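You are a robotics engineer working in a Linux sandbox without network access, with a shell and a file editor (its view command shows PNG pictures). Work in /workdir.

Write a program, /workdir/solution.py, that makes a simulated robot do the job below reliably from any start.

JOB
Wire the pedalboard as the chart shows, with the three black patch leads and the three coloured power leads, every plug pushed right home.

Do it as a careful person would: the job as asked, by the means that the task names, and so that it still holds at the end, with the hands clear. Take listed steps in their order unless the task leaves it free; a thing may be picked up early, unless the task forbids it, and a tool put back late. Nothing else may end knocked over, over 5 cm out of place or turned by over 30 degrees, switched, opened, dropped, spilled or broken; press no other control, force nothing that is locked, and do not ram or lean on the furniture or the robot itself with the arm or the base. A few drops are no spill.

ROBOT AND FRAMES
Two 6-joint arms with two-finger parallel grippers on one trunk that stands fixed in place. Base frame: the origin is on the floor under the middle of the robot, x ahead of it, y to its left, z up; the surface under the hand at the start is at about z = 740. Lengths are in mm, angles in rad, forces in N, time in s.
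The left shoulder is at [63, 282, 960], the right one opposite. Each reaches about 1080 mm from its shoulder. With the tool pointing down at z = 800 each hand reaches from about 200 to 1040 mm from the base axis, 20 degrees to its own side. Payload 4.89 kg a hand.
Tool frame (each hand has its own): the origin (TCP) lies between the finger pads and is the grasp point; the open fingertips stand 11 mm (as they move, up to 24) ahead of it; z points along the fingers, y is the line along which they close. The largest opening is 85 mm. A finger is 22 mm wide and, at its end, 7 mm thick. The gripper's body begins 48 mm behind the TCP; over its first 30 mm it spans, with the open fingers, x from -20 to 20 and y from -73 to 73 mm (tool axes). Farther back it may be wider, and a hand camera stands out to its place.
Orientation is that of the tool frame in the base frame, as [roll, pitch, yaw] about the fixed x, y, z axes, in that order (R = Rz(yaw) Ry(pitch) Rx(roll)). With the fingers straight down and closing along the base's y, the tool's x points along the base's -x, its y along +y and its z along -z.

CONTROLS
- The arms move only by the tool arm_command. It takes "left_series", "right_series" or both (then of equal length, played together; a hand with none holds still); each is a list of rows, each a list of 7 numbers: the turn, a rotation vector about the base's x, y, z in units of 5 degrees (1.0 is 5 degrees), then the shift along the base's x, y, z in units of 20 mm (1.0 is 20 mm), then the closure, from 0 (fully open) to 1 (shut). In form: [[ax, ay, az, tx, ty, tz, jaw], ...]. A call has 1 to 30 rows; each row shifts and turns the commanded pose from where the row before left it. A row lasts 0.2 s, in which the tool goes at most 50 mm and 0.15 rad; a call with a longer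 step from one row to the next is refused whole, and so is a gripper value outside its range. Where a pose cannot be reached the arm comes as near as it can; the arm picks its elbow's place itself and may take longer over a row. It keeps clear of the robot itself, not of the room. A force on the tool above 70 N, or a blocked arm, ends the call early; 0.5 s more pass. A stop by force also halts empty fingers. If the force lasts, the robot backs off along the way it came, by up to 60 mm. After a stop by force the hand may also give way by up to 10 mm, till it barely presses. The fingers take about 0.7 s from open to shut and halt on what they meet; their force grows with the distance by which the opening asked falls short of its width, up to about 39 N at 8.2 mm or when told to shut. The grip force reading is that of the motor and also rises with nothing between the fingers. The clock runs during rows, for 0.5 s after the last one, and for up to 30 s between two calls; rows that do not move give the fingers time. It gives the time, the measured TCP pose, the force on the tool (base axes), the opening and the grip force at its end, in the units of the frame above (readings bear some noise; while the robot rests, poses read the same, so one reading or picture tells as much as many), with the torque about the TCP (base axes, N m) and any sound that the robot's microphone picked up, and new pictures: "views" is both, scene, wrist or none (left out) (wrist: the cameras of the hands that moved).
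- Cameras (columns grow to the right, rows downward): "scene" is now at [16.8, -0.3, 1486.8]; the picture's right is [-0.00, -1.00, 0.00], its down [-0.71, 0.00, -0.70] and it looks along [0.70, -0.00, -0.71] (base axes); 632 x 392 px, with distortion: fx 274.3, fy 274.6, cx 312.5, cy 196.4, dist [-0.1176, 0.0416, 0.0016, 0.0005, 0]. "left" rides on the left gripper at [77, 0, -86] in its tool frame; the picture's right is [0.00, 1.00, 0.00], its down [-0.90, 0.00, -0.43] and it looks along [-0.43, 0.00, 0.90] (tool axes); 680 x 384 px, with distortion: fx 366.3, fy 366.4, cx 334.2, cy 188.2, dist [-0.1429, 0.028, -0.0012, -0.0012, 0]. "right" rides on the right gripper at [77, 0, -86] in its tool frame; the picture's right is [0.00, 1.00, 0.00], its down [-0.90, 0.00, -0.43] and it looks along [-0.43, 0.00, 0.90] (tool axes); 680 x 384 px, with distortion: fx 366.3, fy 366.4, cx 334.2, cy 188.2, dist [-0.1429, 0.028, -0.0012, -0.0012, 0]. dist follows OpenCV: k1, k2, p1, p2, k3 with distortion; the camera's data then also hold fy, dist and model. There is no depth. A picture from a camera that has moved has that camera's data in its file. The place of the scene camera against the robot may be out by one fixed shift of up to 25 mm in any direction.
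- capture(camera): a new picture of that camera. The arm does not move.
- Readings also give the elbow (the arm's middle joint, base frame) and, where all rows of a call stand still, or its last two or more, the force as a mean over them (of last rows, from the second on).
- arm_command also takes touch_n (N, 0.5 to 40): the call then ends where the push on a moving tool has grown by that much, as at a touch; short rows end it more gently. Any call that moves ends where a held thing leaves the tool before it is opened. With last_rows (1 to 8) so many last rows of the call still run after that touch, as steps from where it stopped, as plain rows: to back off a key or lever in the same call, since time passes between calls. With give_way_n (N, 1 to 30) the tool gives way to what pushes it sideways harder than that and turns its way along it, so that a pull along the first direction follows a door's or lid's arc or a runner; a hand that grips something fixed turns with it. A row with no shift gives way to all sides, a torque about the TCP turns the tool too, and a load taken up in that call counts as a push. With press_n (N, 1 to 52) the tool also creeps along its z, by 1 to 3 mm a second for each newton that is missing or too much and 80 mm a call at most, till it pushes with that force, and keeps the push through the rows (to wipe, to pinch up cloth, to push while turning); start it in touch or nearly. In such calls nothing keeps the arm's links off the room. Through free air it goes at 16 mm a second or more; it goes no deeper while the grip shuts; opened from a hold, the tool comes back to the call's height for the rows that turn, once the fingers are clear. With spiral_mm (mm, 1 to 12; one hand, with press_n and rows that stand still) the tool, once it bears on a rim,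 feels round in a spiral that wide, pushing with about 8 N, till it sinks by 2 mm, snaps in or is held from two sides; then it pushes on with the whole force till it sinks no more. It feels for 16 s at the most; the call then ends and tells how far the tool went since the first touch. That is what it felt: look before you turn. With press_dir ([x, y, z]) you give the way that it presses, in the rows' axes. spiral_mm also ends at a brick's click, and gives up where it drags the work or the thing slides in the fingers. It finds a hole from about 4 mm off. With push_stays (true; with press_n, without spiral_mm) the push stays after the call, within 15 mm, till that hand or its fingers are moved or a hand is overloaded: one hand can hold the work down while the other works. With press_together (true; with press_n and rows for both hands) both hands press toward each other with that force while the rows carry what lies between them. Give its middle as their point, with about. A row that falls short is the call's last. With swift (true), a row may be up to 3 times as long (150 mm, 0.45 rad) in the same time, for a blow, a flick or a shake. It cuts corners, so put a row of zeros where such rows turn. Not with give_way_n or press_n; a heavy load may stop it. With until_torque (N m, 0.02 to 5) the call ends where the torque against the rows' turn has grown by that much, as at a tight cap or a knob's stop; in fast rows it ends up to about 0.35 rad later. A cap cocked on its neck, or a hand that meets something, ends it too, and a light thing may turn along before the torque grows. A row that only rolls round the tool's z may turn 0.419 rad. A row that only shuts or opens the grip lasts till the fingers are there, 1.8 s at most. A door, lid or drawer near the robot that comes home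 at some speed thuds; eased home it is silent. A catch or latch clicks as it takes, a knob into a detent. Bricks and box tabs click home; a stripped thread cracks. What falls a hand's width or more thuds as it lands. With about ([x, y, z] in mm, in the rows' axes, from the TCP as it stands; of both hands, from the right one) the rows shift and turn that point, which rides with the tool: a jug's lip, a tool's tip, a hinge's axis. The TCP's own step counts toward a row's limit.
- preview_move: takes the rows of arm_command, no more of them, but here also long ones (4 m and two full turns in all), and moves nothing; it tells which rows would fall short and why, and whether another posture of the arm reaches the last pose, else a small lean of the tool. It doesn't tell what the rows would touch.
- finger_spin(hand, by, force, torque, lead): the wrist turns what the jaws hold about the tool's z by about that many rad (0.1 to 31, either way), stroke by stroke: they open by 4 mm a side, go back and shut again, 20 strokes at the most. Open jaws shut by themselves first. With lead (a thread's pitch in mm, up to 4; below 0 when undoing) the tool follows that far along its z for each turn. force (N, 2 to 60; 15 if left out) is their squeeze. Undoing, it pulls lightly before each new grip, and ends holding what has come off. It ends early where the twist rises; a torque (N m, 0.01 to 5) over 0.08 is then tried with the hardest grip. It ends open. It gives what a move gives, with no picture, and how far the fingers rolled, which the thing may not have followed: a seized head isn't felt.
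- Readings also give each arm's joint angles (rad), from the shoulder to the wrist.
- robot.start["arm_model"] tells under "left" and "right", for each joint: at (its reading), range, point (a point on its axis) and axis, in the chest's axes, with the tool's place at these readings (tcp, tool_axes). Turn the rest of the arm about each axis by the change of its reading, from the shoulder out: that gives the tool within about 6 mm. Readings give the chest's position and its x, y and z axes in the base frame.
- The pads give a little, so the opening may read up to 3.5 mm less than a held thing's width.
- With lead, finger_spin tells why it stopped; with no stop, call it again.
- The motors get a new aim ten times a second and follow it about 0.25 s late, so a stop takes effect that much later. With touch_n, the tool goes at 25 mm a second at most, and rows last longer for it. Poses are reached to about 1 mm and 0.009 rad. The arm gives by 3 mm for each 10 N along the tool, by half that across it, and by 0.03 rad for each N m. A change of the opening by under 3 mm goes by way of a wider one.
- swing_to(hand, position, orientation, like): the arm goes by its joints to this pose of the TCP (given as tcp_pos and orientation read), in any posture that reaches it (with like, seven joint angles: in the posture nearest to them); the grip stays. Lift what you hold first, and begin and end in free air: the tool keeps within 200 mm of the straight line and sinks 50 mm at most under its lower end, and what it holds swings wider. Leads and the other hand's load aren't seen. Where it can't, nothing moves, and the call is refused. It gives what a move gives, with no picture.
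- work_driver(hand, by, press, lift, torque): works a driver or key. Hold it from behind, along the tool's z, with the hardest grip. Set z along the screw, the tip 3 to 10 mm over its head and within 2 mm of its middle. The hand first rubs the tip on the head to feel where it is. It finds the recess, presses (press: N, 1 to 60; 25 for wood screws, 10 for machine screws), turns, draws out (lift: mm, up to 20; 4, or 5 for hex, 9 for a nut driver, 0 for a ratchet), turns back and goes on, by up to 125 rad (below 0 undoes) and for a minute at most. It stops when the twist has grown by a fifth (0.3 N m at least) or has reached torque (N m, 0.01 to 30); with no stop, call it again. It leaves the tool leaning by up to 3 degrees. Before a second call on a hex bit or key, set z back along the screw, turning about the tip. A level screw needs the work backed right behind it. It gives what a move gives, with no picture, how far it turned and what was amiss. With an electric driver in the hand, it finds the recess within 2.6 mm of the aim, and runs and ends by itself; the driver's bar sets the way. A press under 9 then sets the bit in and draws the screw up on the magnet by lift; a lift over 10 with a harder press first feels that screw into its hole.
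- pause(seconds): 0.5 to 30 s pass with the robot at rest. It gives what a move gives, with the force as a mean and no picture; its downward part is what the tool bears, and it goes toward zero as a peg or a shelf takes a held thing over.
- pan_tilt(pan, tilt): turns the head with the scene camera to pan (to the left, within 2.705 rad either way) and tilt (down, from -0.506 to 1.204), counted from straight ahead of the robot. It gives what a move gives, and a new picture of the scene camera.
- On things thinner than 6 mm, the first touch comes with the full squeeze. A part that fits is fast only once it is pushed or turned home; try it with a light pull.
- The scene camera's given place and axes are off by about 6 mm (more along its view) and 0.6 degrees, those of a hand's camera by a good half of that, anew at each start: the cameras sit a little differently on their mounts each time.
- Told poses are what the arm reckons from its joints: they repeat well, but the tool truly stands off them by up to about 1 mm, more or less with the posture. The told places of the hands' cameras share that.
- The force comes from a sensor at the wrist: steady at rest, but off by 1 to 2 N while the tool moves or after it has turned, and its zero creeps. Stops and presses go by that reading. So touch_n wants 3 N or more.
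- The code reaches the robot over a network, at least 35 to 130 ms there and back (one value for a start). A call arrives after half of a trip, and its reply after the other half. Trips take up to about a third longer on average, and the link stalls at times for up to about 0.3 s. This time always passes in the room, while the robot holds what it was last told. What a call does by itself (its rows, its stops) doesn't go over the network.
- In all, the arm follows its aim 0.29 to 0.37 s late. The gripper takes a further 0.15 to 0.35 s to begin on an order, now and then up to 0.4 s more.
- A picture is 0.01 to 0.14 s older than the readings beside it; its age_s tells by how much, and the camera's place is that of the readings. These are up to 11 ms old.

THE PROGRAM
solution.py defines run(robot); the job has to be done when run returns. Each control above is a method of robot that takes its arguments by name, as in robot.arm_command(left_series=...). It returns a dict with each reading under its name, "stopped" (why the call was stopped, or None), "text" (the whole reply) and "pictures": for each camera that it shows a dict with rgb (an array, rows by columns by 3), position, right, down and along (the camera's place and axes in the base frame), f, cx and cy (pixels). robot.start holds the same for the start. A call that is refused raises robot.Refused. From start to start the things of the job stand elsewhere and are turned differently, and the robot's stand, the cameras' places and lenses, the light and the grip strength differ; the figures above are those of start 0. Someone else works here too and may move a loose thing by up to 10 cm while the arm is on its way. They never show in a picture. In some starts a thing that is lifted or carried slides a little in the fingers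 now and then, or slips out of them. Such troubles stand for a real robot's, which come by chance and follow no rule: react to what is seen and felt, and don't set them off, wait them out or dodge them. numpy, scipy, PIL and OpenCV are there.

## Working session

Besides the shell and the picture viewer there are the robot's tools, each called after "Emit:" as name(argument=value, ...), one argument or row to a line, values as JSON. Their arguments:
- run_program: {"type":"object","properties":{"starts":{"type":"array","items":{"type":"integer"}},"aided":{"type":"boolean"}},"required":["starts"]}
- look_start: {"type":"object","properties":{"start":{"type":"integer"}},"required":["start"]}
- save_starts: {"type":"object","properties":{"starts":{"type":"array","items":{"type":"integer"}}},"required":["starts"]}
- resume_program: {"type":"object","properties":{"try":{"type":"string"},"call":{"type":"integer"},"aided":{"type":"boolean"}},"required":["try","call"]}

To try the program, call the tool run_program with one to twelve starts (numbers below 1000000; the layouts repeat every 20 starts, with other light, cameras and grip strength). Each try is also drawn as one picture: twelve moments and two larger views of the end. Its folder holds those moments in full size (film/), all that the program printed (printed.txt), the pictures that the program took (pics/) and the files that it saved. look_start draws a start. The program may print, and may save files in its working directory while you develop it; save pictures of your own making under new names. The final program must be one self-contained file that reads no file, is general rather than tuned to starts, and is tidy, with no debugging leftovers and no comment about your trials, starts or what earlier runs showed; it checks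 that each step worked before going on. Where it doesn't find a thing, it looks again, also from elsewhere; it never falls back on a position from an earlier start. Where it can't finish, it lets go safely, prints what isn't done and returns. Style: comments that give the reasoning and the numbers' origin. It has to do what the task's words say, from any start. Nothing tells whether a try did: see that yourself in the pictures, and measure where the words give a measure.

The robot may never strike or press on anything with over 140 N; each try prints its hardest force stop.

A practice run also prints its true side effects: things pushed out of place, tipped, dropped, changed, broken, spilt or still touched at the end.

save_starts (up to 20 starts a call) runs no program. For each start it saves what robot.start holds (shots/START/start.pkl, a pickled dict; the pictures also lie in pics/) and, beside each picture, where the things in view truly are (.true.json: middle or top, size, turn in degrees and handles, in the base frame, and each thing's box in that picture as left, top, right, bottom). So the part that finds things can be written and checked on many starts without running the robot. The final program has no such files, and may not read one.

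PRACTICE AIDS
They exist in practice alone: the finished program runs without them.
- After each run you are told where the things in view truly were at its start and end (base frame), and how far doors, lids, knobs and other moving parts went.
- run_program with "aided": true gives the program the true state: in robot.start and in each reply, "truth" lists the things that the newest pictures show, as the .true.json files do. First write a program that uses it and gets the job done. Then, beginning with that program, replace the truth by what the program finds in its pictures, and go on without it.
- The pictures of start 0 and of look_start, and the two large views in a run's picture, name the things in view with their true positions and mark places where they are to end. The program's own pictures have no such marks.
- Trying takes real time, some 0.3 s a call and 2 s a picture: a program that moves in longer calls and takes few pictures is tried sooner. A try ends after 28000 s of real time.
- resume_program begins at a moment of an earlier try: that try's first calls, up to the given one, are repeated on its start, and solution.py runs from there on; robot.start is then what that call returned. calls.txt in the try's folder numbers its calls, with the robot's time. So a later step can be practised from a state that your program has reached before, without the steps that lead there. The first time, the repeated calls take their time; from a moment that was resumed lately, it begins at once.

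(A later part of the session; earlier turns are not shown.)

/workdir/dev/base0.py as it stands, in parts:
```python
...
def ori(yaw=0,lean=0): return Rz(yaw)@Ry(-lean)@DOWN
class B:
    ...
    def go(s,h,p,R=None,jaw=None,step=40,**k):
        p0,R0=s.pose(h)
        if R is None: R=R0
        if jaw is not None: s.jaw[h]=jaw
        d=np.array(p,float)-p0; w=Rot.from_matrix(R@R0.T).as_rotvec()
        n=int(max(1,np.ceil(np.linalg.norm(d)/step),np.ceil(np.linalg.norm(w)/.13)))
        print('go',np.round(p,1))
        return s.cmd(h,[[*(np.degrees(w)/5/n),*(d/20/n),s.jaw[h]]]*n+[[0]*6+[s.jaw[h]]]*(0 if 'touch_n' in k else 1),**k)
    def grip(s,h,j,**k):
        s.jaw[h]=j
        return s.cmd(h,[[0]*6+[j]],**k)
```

```bash
cd /workdir; ls -R runs/003_start1 | head -80 | tr '\n' ' '; grep -v "^\[{" runs/003_start1/printed.txt | cut -c1-200; head -5 runs/003_start1/calls.txt | cut -c1-200; grep -o "'name': '[^']*'" runs/003_start1/printed.txt | sort | uniq -c
```

```text
runs/003_start1: calls.txt film film.png pics printed.txt solution.py  runs/003_start1/film: 00_0s.png 01_5s.png 02_5s.png 03_10s.png 04_10s.png 05_17s.png 06_17s.png 07_24s.png 08_24s.png 09_30s.png 10_30s.png 11_32s.png  runs/003_start1/pics: 000_left.json 000_left.png 000_right.json 000_right.png 000_scene.json 000_scene.png 002_left.json 002_left.png 002_scene.json 002_scene.png 003_left.json 003_left.png 004_left.json 004_left.png 006_left.json 006_left.png 007_left.json 007_left.png 008_left.json 008_left.png 009_left.json 009_left.png 011_left.json 011_left.png 012_left.json 012_left.png 013_left.json 013_left.png 014_left.json 014_left.png 016_left.json 016_left.png 018_right.json 018_right.png 020_right.json 020_right.png /workdir/runs/003_start1 True
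go [ 500 -400 1050]
t=2.6 real=1.4 right [499.3, -399.8, 1049.9] [3.14, 0.0, -3.14] F [0.4, 0.9, -0.5] w 85.1 0.1 None {"right joints allow a turn about the tool's z of": [3.316, -2.793]}
go [ 700   16 1050]
t=5.1 real=2.8 left [699.5, 16.0, 1049.3] [3.142, -0.174, -3.141] F [-0.1, 0.5, 0.3] w 85.1 0.2 None {"left joints allow a turn about the tool's z of": [3.316, -2.618]}
t: 5.1
left_tcp_pos: [699.5, 16.0, 1049.3]
left_orientation: [3.142, -0.174, -3.141]
left_wrist_force: [-0.1, 0.5, 0.3]
left_torque: [-0.07, -0.03, 0.0]
left_width: 85.1
left_grip_force: 0.2
left_joint angles: [0.365, 0.756, 0.0, 0.726, 1.319, 1.508, 0.361]
left_elbow: [330.1, 309.1, 1268.8]
right_tcp_pos: [499.0, -400.1, 1050.0]
right_orientation: [3.14, 0.0, -3.141]
right_wrist_force: [0.3, 0.5, -0.3]
right_torque: [-0.07, 0.04, 0.01]
right_width: 85.1
right_grip_force: 0.1
right_joint angles: [-0.265, -0.148, 0.0, 1.948, 1.798, 1.569, -0.265]
right_elbow: [1.3, -396.9, 1379.8]
left joints allow a turn about the tool's z of: [3.316, -2.618]
chest position: [0.0, -0.3, 960.1]
chest axes: [[1.0, -0.0001, 0.0], [0.0001, 1.0, -0.0001], [0.0, 0.0001, 1.0]]
head pan, tilt: [0.082, 0.824]
go [700   0 950]
t=7.9 real=2.4 left [701.0, -0.4, 950.2] [3.138, 0.873, -3.14] F [-0.8, -1.8, 0.1] w 85.1 0.2 None {"left joints allow a turn about the tool's z of": [3.316, -2.618]}
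go [600 150 790]
t=10.2 real=2.2 left [599.5, 150.4, 790.2] [3.141, 0.613, 3.136] F [-0.8, -1.3, 0.1] w 85.1 0.1 None {"left joints allow a turn about the tool's z of": [3.316, -2.793]}
go [600  50 790]
t=11.8 real=2.1 left [600.1, 49.6, 789.7] [-3.14, 0.602, -3.138] F [-0.3, -1.4, 0.0] w 85.1 0.1 None {"left joints allow a turn about the tool's z of": [3.491, -2.618]}
go [600 -50 790]
t=13.3 real=1.7 left [600.0, -50.0, 790.4] [-3.14, 0.611, -3.138] F [-0.2, -1.0, 0.1] w 85.1 0.0 None {"left joints allow a turn about the tool's z of": [3.491, -2.443]}
go [ 600 -150  790]
t=14.8 real=1.7 left [600.0, -149.8, 789.7] [3.14, 0.618, 3.136] F [-1.0, -1.1, 0.2] w 85.1 0.1 None {"left joints allow a turn about the tool's z of": [3.665, -2.269]}
go [ 660 -150  850]
t=16.8 real=1.9 left [660.4, -149.7, 850.4] [-3.14, -0.002, -3.137] F [-0.2, 0.1, 0.7] w 85.1 0.1 None {"left joints allow a turn about the tool's z of": [3.665, -2.443]}
go [660 -50 850]
t=18.3 real=2.0 left [660.1, -49.7, 850.2] [3.138, 0.0, 3.136] F [0.1, -0.5, 0.5] w 85.1 0.0 None {"left joints allow a turn about the tool's z of": [3.491, -2.443]}
go [660  50 850]
t=20.0 real=1.9 left [660.0, 49.7, 849.8] [-3.136, 0.0, -3.138] F [0.3, -0.1, 0.2] w 85.1 0.0 None {"left joints allow a turn about the tool's z of": [3.316, -2.618]}
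go [660 150 850]
t=21.6 real=1.8 left [660.2, 150.5, 850.3] [3.138, 0.0, -3.138] F [0.5, -0.8, 0.0] w 85.1 0.0 None {"left joints allow a turn about the tool's z of": [3.142, -2.793]}
go [720 376 900]
t=23.7 real=2.1 left [719.4, 375.8, 900.3] [-3.138, -0.438, 3.138] F [0.7, -0.3, 0.0] w 85.1 0.0 None {"left joints allow a turn about the tool's z of": [2.793, -3.142]}
go [720 376 800]
t=25.4 real=2.0 left [720.5, 375.3, 799.9] [3.138, -0.002, 3.14] F [0.1, -0.6, 0.8] w 85.1 0.2 None {"left joints allow a turn about the tool's z of": [2.793, -3.142]}
go [ 600  376 1000]
t=27.6 real=1.2 left [600.7, 375.9, 999.7] [-3.138, 0.002, -3.138] F [0.0, -0.1, 0.2] w 85.1 0.0 None {"left joints allow a turn about the tool's z of": [2.793, -3.142]}
go [ 750 -330  900]
t=30.1 real=2.2 right [749.9, -329.8, 899.8] [-3.14, -0.433, -3.14] F [0.4, 1.7, -0.9] w 85.1 0.1 None {"right joints allow a turn about the tool's z of": [2.967, -2.967]}
go [ 730 -310  810]
t=31.9 real=2.0 right [730.3, -310.7, 810.4] [3.142, -0.005, 3.14] F [0.4, 0.8, 0.1] w 85.1 0.1 None {"right joints allow a turn about the tool's z of": [2.967, -2.967]}
1 2.6 s arm_command
2 5.1 s arm_command
3 7.9 s arm_command
4 10.2 s arm_command
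5 11.8 s arm_command
     24 'name': 'black patch lead'
     13 'name': 'blue power lead'
     17 'name': 'blue power plug'
      9 'name': 'burnt valve'
     13 'name': 'green power lead'
     26 'name': 'green power plug'
     13 'name': 'orange power lead'
      3 'name': 'orange power plug'
     56 'name': 'patch plug'
      9 'name': 'pedalboard'
      8 'name': 'valve stand'
      6 'name': 'valve'
      8 'name': 'wiring chart'
```

```bash
cd /workdir; cat > dev/sheet.py <<'EOF'
import sys,cv2,numpy as np,glob,os
# usage: sheet.py out cols scale files...
out,cols,sc=sys.argv[1],int(sys.argv[2]),float(sys.argv[3])
ims=[]
for f in sys.argv[4:]:
    im=cv2.imread(f)
    if f.endswith('_left.png') or f.endswith('_right.png'): im=im[::-1,::-1].copy()
    im=cv2.resize(im,None,fx=sc,fy=sc,interpolation=cv2.INTER_CUBIC if sc>=1 else cv2.INTER_AREA)
    cv2.putText(im,os.path.basename(f)[:-4],(5,16),0,.5,(0,255,255),1)
    ims.append(im)
H=max(i.shape[0] for i in ims);W=max(i.shape[1] for i in ims)
ims=[cv2.copyMakeBorder(i,0,H-i.shape[0],0,W-i.shape[1],0) for i in ims]
while len(ims)%cols: ims.append(np.zeros_like(ims[0]))
cv2.imwrite(out,np.vstack([np.hstack(ims[i:i+cols]) for i in range(0,len(ims),cols)]))
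EOF
P=runs/003_start1/pics; python3 dev/sheet.py v/a.png 2 1.4 $P/00[234678]_left.png;  python3 dev/sheet.py v/b.png 2 1.4 $P/009_left.png $P/01[246]_left.png $P/0[12]*_right.png; grep -o "{'name': '\(wiring\|burnt\|valve\)[^}]*}" runs/003_start1/printed.txt | sort | uniq
```

```text
{'name': 'burnt valve', 'centre': [390.0, -660.0, 796.0], 'size': [32.0, 32.0, 92.0], 'yaw': -65.0, 'tilt': 0, 'foot_top_z': [750.0, 842.0]}
{'name': 'valve stand', 'centre': [390.0, -660.0, 752.0], 'size': [70.0, 60.0, 24.0], 'yaw': -90.0, 'tilt': 0, 'foot_top_z': [740.0, 764.0]}
{'name': 'valve', 'centre': [520.0, -772.0, 832.0], 'size': [32.0, 32.0, 92.0], 'yaw': -90.0, 'tilt': 0, 'foot_top_z': [786.0, 878.0]}
{'name': 'wiring chart', 'centre': [940.0, -19.0, 873.0], 'size': [420.0, 193.0, 265.0], 'yaw': -89.0, 'tilt': 0, 'foot_top_z': [740.0, 1005.0]}
```

View /workdir/v/a.png

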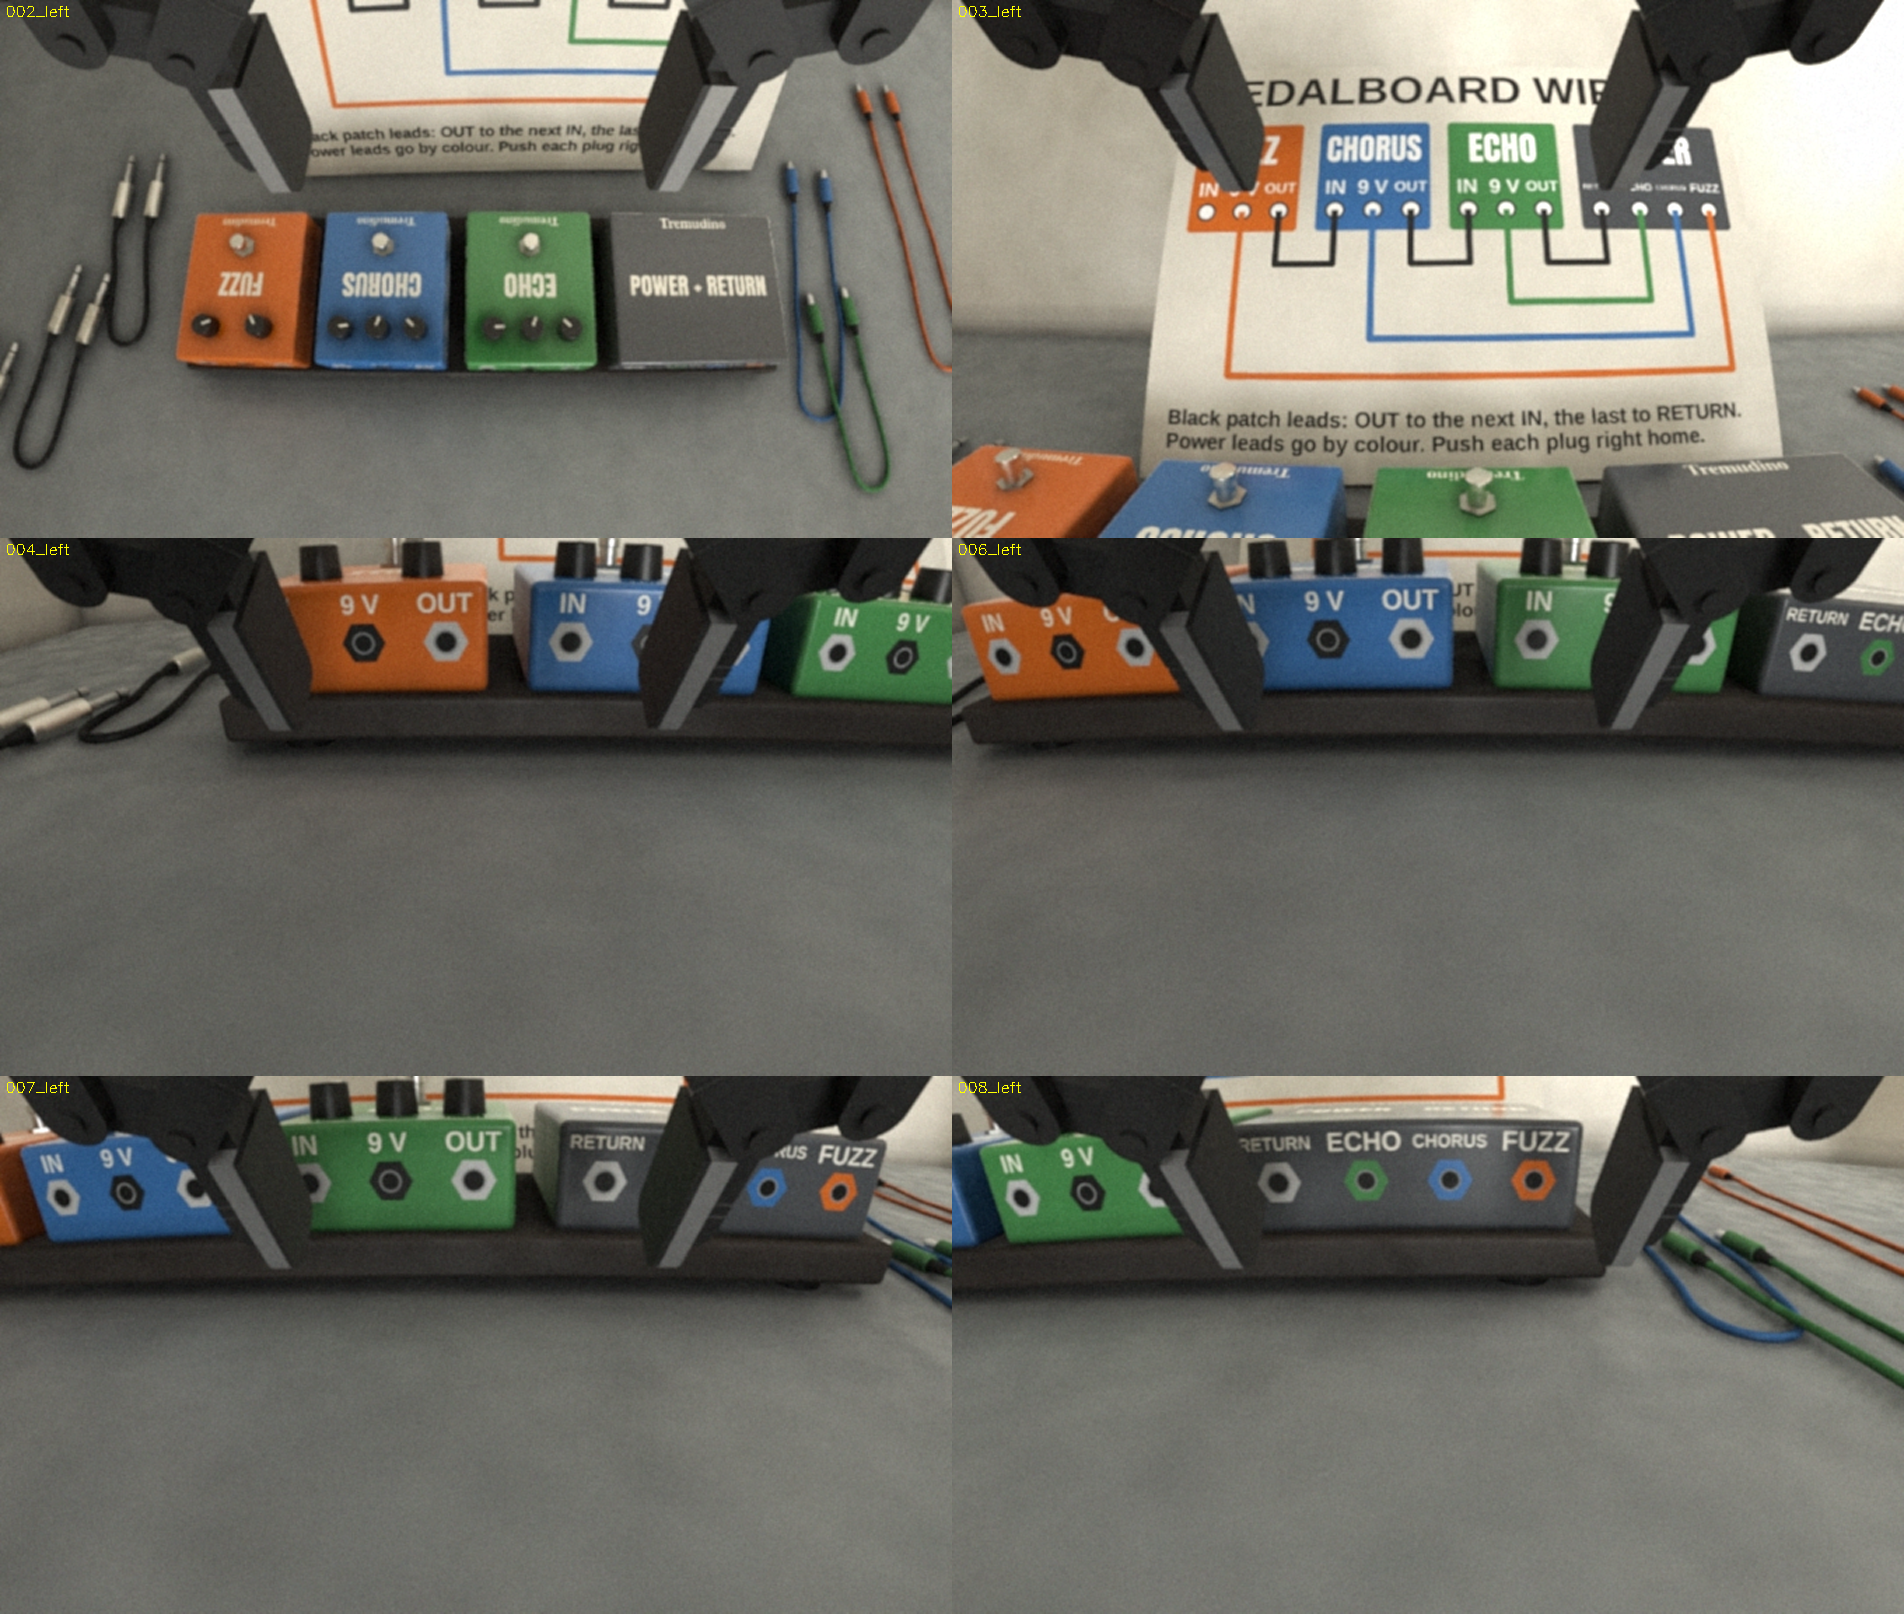

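View /workdir/v/b.png

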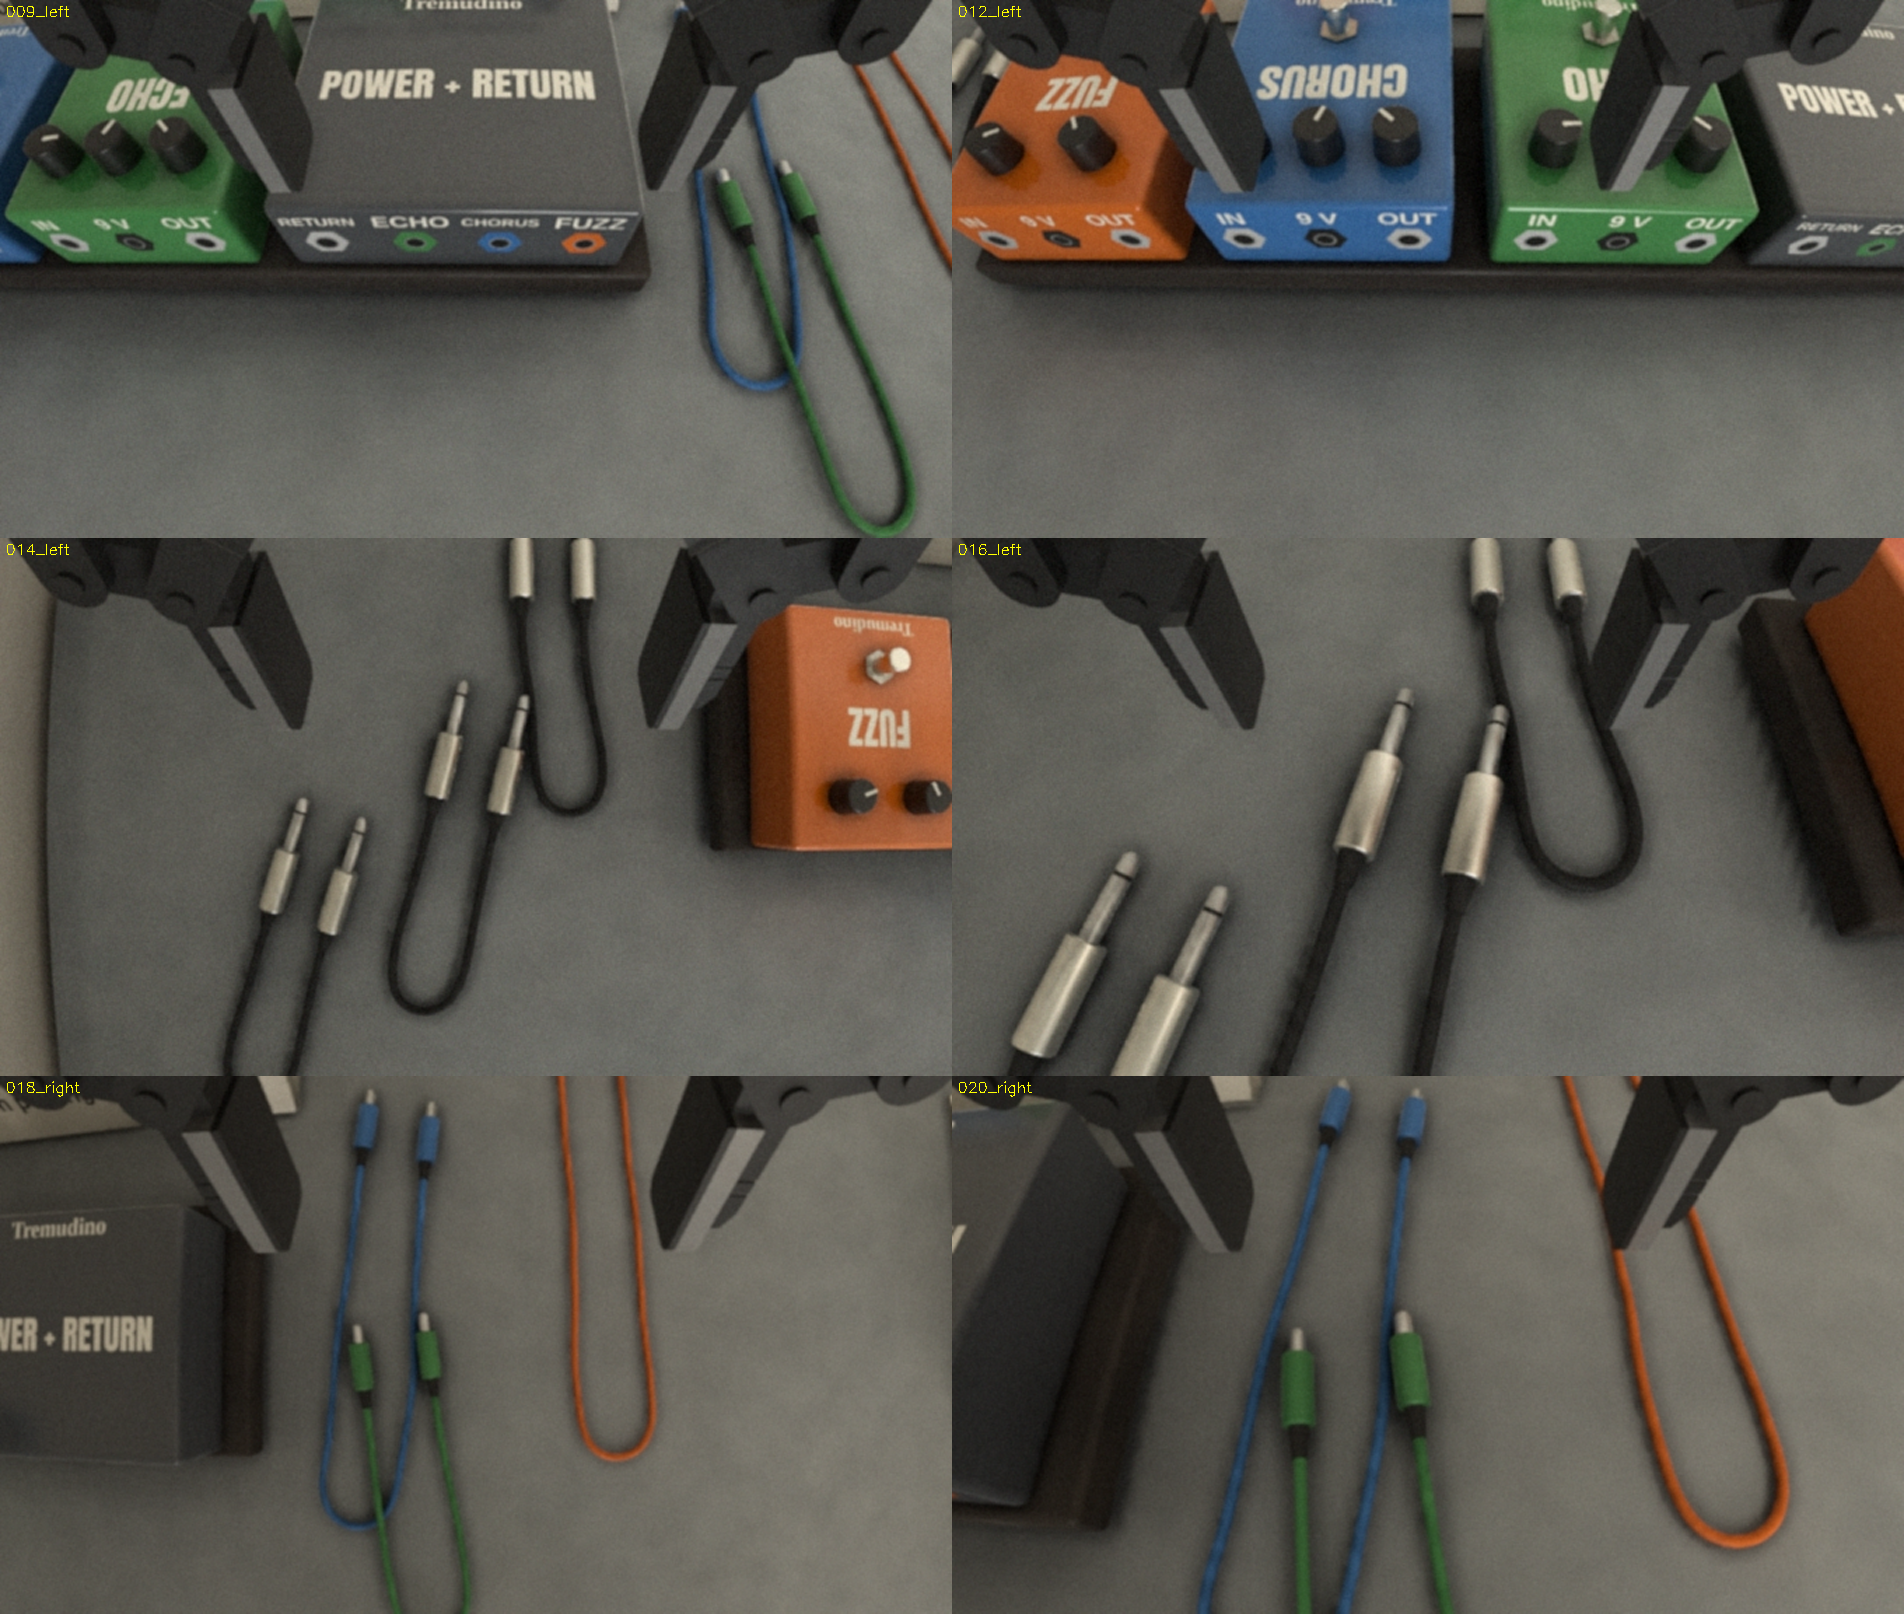

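```bash
cd /workdir; cat > dev/cam0.py <<'EOF'
import numpy as np, cv2, json
def load(f):
    d=json.load(open(f[:-4]+'.json')); d={k:(np.array(v) if isinstance(v,list) else v) for k,v in d.items()}
    d['rgb']=cv2.imread(f)[...,::-1].copy(); return d
def proj(p,X):
    R=np.array([p['right'],p['down'],p['along']]); c=(X-p['position'])@R.T
    x=c[...,0]/c[...,2]; y=c[...,1]/c[...,2]; k1,k2,p1,p2,k3=p['dist']; r=x*x+y*y; g=1+k1*r+k2*r*r+k3*r**3
    return np.stack([(x*g+2*p1*x*y+p2*(r+2*x*x))*p['f']+p['cx'],(y*g+p1*(r+2*y*y)+2*p2*x*y)*p['fy']+p['cy']],-1)
def rect(p,o,a,b,na,nb):
    X=np.array(o,float)+np.arange(na)[None,:,None]*np.array(a)+np.arange(nb)[:,None,None]*np.array(b)
    uv=proj(p,X).astype(np.float32)
    return cv2.remap(p['rgb'],uv[...,0],uv[...,1],cv2.INTER_CUBIC)
EOF
cat > dev/m1.py <<'EOF'
import sys; sys.path.insert(0,'dev')
from cam0 import *
from scipy.optimize import least_squares
from scipy.spatial.transform import Rotation as Rot
P='runs/003_start1/pics/'
# rough clicks in the sheet (1.4x, turned)
cl={'004':[(1,363,104),(2,446,103),(3,570,103),(6,837,115),(7,902,119)],
'006':[(0,52,118),(1,115,114),(2,184,110),(4,376,101),(5,459,100),(6,584,101),(9,856,114),(10,926,119)],
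'007':[(3,63,122),(4,126,117),(7,390,105),(8,474,105),(9,604,105),(11,767,112),(12,838,116)],
'008':[(6,69,122),(7,135,117),(9,327,107),(10,414,105),(11,497,104),(12,581,105)],
'009':[(8,205,243),(9,327,243),(10,415,243),(11,499,243),(12,584,244)],
'012':[(2,178,239),(3,291,239),(4,374,239),(5,457,240),(6,583,241),(7,664,242),(8,744,243),(9,854,246)]}
obs=[];ps={}
for k,v in cl.items():
    p=ps[k]=load(P+k+'_left.png'); g=p['rgb'].astype(float).max(2)
    for i,x,y in v:
        u=679-((x+.5)/1.4-.5); w=383-((y+.5)/1.4-.5)
        obs.append((k,i,u,w))
def res(x):
    S=x[:39].reshape(13,3); out=[]
    for k,i,u,w in obs:
        p=dict(ps[k]); R=np.array([p['right'],p['down'],p['along']])
        p['position']=p['position']+x[39:42]@R
        p['right'],p['down'],p['along']=Rot.from_rotvec(x[42:45]).as_matrix()@R
        out+=list(proj(p,S[i])-[u,w])
    return np.r_[out,x[39:42]/3*.4,x[42:45]/.006*.4,(S[0,0]-S[1,0])*2]
x0=np.r_[np.array([[670,200-33*i,780] for i in range(13)]).ravel(),np.zeros(6)]
r=least_squares(res,x0); np.set_printoptions(precision=2,suppress=True)
print(r.x[:39].reshape(13,3),r.x[39:42],np.degrees(r.x[42:]),r.fun.std()); print(np.diff(r.x[1:39:3]))
print(np.sqrt(np.diag(np.linalg.inv(r.jac.T@r.jac)))[-9:]*.4)
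EOF
python3 dev/m1.py; grep -o "{'name': '\(pedal\)[^}]*}" runs/003_start1/printed.txt | sort | uniq
```

```text
[[ 668.94  223.96  784.32]
 [ 668.94  194.18  783.89]
 [ 668.91  164.01  783.71]
 [ 668.68  119.14  783.65]
 [ 668.19   88.8   783.99]
 [ 667.68   58.9   784.29]
 [ 667.64   14.11  783.9 ]
 [ 667.78  -15.88  783.67]
 [ 667.59  -46.2   783.68]
 [ 667.37  -93.03  783.76]
 [ 667.03 -125.18  783.98]
 [ 667.21 -154.98  783.69]
 [ 667.21 -185.14  783.59]] [ 0.45 -1.11 -7.93] [ 0.01 -0.13 -0.17] 0.33216567507312733
[-29.78 -30.17 -44.87 -30.34 -29.9  -44.79 -29.99 -30.32 -46.83 -32.15
 -29.8  -30.17]
[0.44 2.98 0.45 2.98 1.4  0.28 0.01 0.   0.  ]
{'name': 'pedalboard', 'centre': [728.0, 16.0, 779.0], 'size': [470.0, 128.0, 79.0], 'yaw': -90.0, 'tilt': 0, 'foot_top_z': [740.0, 819.0]}
```

```bash
cd /workdir; cat dev/base0.py > solution.py; cat >> solution.py <<'EOF'
def tr(r,n):
    print('   ',[(t['centre'],t.get('yaw'),t.get('tilt')) for t in r.get('truth',[]) if n in t['name']])
def run(robot):
    b=B(robot)
    D=np.radians
    b.go('right',[500,-400,1050],ori())
    b.go('left',[600,100,900],ori(),jaw=0)
    for yaw,lean,y,d in ((0,45,150,60),(0,45,0,60),(0,45,-130,60),(-45,40,0,70),(45,40,50,70),(45,10,100,90),(-45,10,0,90),(0,15,50,70)):
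        R=ori(D(yaw),D(lean)); al=R@np.array([-.43,0,.9])
        cam=np.array([668,y,784])-al*(120+d)
        b.go('left',cam-R@np.array([77,0,-86]),R,views='wrist')
    b.go('left',[560,100,800],ori())
    for j in (.5,.6,.7,.75,.8,.85,1):
        b.grip('left',j,views='wrist')
    b.go('left',[560,100,772],ori())
    r=b.go('left',[560,100,755],ori(),step=1,touch_n=4); print(r['text'][:400])
    b.grip('left',1,views='wrist')
    b.go('left',[560,100,830],ori(),jaw=.7)
    a=D(-14); u=np.array([np.cos(a),np.sin(a),0]); g=np.array([713,359,765.5])-u*12
    b.go('left',g+[0,0,50],ori(a),views='wrist')
    b.go('left',g,ori(a),step=5,touch_n=4,views='wrist')
    r=b.grip('left',1,views='wrist'); tr(r,'patch plug')
    r=b.go('left',g+[0,0,40],ori(a),step=10,views='both'); tr(r,'patch plug')
    r=b.go('left',[580,280,805],ori(0),step=20,views='both'); tr(r,'patch plug')
    r=b.go('left',[560,-93,805],ori(0),step=20,views='both'); tr(r,'patch plug')
    r=b.go('left',[605,-93,803],ori(0),step=20,views='both'); tr(r,'patch plug')
EOF
```

```text
(no output)
```

Emit:
run_program(
  starts=[1],
  aided=true,
)

```text
start 1: the program ran to its end; ended at 60 s after 29 calls; force stops 0; side effects: pb plug echo in is still touched; picture: runs/004_start1/film.png
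truly, at the start (base frame, mm): black patch lead middle [737.0, 331.0, 744.0]; patch plug middle [829.0, 352.0, 746.0], turned -91.0 degrees; patch plug middle [829.0, 318.0, 746.0], turned -91.0 degrees; black patch lead middle [627.0, 398.0, 744.0]; patch plug middle [721.0, 392.0, 746.0], turned -104.0 degrees; patch plug middle [713.0, 359.0, 746.0], turned -104.0 degrees; black patch lead middle [567.0, 495.0, 744.0]; patch plug middle [660.0, 481.0, 746.0], turned -109.0 degrees; patch plug middle [649.0, 449.0, 746.0], turned -108.0 degrees; green power lead middle [625.0, -300.0, 744.0]; green power plug middle [709.0, -270.0, 745.0], turned -83.0 degrees; green power plug middle [715.0, -305.0, 745.0], turned -82.0 degrees; blue power lead middle [715.0, -275.0, 742.0]; blue power plug middle [836.0, -270.0, 745.0], turned -96.0 degrees; orange power lead middle [782.0, -397.0, 742.0]; pedalboard middle [728.0, 16.0, 779.0], turned -90.0 degrees
truly, at the end (base frame, mm): black patch lead middle [507.0, -81.0, 758.0]; patch plug middle [519.0, 29.0, 747.0], turned -19.0 degrees; patch plug middle [618.0, -93.0, 780.0], turned -90.0 degrees; green power lead middle [625.0, -300.0, 744.0]; green power plug middle [709.0, -270.0, 745.0], turned -83.0 degrees; green power plug middle [715.0, -305.0, 745.0], turned -82.0 degrees; blue power lead middle [715.0, -275.0, 742.0]; blue power plug middle [836.0, -270.0, 745.0], turned -96.0 degrees; blue power plug middle [828.0, -303.0, 745.0], turned -95.0 degrees; orange power lead middle [782.0, -397.0, 742.0]; orange power plug middle [929.0, -372.0, 745.0], turned -87.0 degrees; orange power plug middle [931.0, -406.0, 745.0], turned -87.0 degrees; pedalboard middle [728.0, 16.0, 779.0], turned -90.0 degrees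; wiring chart middle [940.0, -19.0, 873.0], turned -89.0 degrees; burnt valve middle [390.0, -660.0, 796.0], turned -65.0 degrees; valve stand middle [390.0, -660.0, 752.0], turned -90.0 degrees
 [2.618, -3.316]}
go [701.4 361.9 765.5]
t=47.7 real=4.3 left [701.0, 361.6, 768.9] [3.141, 0.002, 2.897] F [0.0, -0.1, 2.1] w 25.9 0.2 stopped in row 11 (left hand): the force on the tool changed by as much as was asked; the commanded pose now lies on the row's line, as far along as the tool got {"left joints allow a turn about the tool's z of": [2.618, -3.316], 'stopped in row 11 (left hand)': "the force on the tool changed by as much as was asked; the commanded pose now lies on the row's line, as far along as the tool got"}
t=49.1 real=3.9 left [700.9, 361.5, 769.4] [3.141, 0.003, 2.897] F [0.3, -0.8, 2.2] w 12.9 24.8 None {'left_mean force': [0.06, -0.42, 1.76], 'right_mean force': [0.36, 0.58, -1.21], "left joints allow a turn about the tool's z of": [2.618, -3.316]}
    [([831.0, 351.0, 747.0], -91.0, 90), ([829.0, 318.0, 746.0], -92.0, 90), ([721.0, 392.0, 746.0], -104.0, 90), ([713.0, 359.0, 747.0], -104.0, 90), ([660.0, 481.0, 746.0], -109.0, 90), ([649.0, 449.0, 746.0], -108.0, 90)]
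go [701.4 361.9 805.5]
t=50.8 real=4.6 left [701.3, 362.0, 804.7] [-3.14, -0.005, 2.897] F [0.0, 0.1, -0.3] w 12.9 24.9 None {"left joints allow a turn about the tool's z of": [2.618, -3.316]}
    [([831.0, 352.0, 747.0], -91.0, 90), ([828.0, 318.0, 746.0], -92.0, 90), ([722.0, 395.0, 746.0], -103.0, 90), ([713.0, 359.0, 782.0], -104.0, 90), ([660.0, 481.0, 746.0], -109.0, 90), ([649.0, 449.0, 746.0], -108.0, 90)]
go [580 280 805]
t=53.4 real=5.6 left [579.4, 280.7, 804.2] [3.14, 0.0, -3.14] F [0.8, 0.6, 0.5] w 12.9 24.9 None {"left joints allow a turn about the tool's z of": [2.967, -2.967]}
    [([831.0, 352.0, 747.0], -91.0, 90), ([828.0, 318.0, 746.0], -92.0, 90), ([590.0, 351.0, 747.0], -73.0, 90), ([592.0, 281.0, 781.0], -90.0, 90), ([660.0, 481.0, 746.0], -109.0, 90), ([649.0, 449.0, 746.0], -108.0, 90)]
go [560 -93 805]
t=58.1 real=9.7 left [560.5, -93.5, 804.6] [-3.142, 0.002, -3.14] F [1.2, 0.3, -0.1] w 12.9 24.5 None {"left joints allow a turn about the tool's z of": [3.665, -2.443]}
    [([831.0, 352.0, 747.0], -91.0, 90), ([828.0, 318.0, 746.0], -92.0, 90), ([516.0, 30.0, 747.0], -35.0, 90), ([573.0, -93.0, 782.0], -90.0, 90)]
go [605 -93 803]
t=59.7 real=3.7 left [605.2, -92.9, 803.3] [-3.142, 0.002, -3.14] F [0.8, 0.2, 0.4] w 12.9 24.5 None {"left joints allow a turn about the tool's z of": [3.491, -2.443]}
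    [([831.0, 352.0, 747.0], -91.0, 90), ([828.0, 318.0, 746.0], -92.0, 90), ([519.0, 29.0, 747.0], -19.0, 90), ([618.0, -93.0, 780.0], -90.0, 90)]
```

```bash
cd /workdir; R=runs/004_start1; grep "^t=" $R/printed.txt | sed 's/{.*//' | cut -c1-130| sed -n 11,25p; ls $R/pics/*.png | xargs -n1 basename | tr '\n' ' '; P=$R/pics; python3 dev/sheet.py v/a.png 2 1.3 $(ls $P/*_left.png | tail -9 | head -1) $(ls $P/*_left.png | tail -7 | head -1) $(ls $P/*_left.png | tail -4 | head -2)  $(ls $P/*_left.png | tail -1)  $(ls $P/*_scene.png | tail -1)
```

```text
t=25.9 real=1.2 left [560.1, 99.9, 799.9] [-3.142, 0.0, -3.141] F [0.4, -1.0, 0.6] w 85.1 0.0 None 
t=27.7 real=1.7 left [560.1, 99.9, 799.9] [-3.142, 0.0, -3.141] F [0.1, -0.9, 0.4] w 42.5 0.0 None 
t=29.0 real=1.4 left [560.1, 99.9, 799.9] [-3.142, 0.0, -3.141] F [0.1, -0.9, 0.7] w 34.4 0.1 None 
t=30.2 real=1.5 left [560.1, 99.9, 799.9] [-3.142, 0.0, -3.141] F [0.3, -1.0, 0.7] w 25.2 0.1 None 
t=32.2 real=2.5 left [560.1, 99.9, 799.9] [-3.142, 0.0, -3.141] F [0.1, -0.6, 0.5] w 21.1 0.1 None 
t=33.4 real=1.4 left [560.1, 99.9, 799.9] [-3.142, 0.0, -3.141] F [0.2, -0.7, 0.7] w 17.0 0.0 None 
t=34.7 real=1.5 left [560.1, 99.9, 799.9] [-3.142, 0.0, -3.141] F [0.5, -0.4, 0.4] w 12.6 0.0 None 
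t=36.1 real=1.9 left [560.1, 99.9, 799.9] [-3.142, 0.0, -3.141] F [0.5, -0.4, 0.5] w 0.0 17.9 None 
t=37.2 real=1.2 left [559.9, 100.2, 772.5] [-3.142, 0.0, -3.141] F [0.3, 0.1, 1.0] w 0.0 17.8 None 
t=39.9 real=1.6 left [560.3, 100.0, 764.2] [-3.142, 0.0, -3.141] F [-0.1, -0.6, -0.2] w 0.0 18.7 stopped in row 11 (left hand): th
t=40.8 real=1.4 left [560.3, 100.0, 764.2] [-3.142, 0.0, -3.141] F [0.0, -1.0, -0.3] w 0.0 18.0 None 
t=42.1 real=1.0 left [559.3, 100.5, 830.0] [-3.142, 0.0, -3.141] F [0.2, -0.2, -0.6] w 25.9 0.1 None 
t=44.7 real=3.3 left [702.3, 361.8, 815.9] [3.141, 0.002, 2.895] F [-1.4, 0.2, -1.0] w 25.9 0.1 None 
t=47.7 real=4.3 left [701.0, 361.6, 768.9] [3.141, 0.002, 2.897] F [0.0, -0.1, 2.1] w 25.9 0.2 stopped in row 11 (left hand): the 
t=49.1 real=3.9 left [700.9, 361.5, 769.4] [3.141, 0.003, 2.897] F [0.3, -0.8, 2.2] w 12.9 24.8 None 
000_left.png 000_right.png 000_scene.png 003_left.png 005_left.png 006_left.png 007_left.png 009_left.png 010_left.png 012_left.png 013_left.png 016_left.png 017_left.png 018_left.png 020_left.png 021_left.png 022_left.png 023_left.png 027_left.png 030_left.png 031_left.png 033_left.png 034_left.png 034_scene.png 035_left.png 035_scene.png 036_left.png 036_scene.png 037_left.png 037_scene.png 
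```

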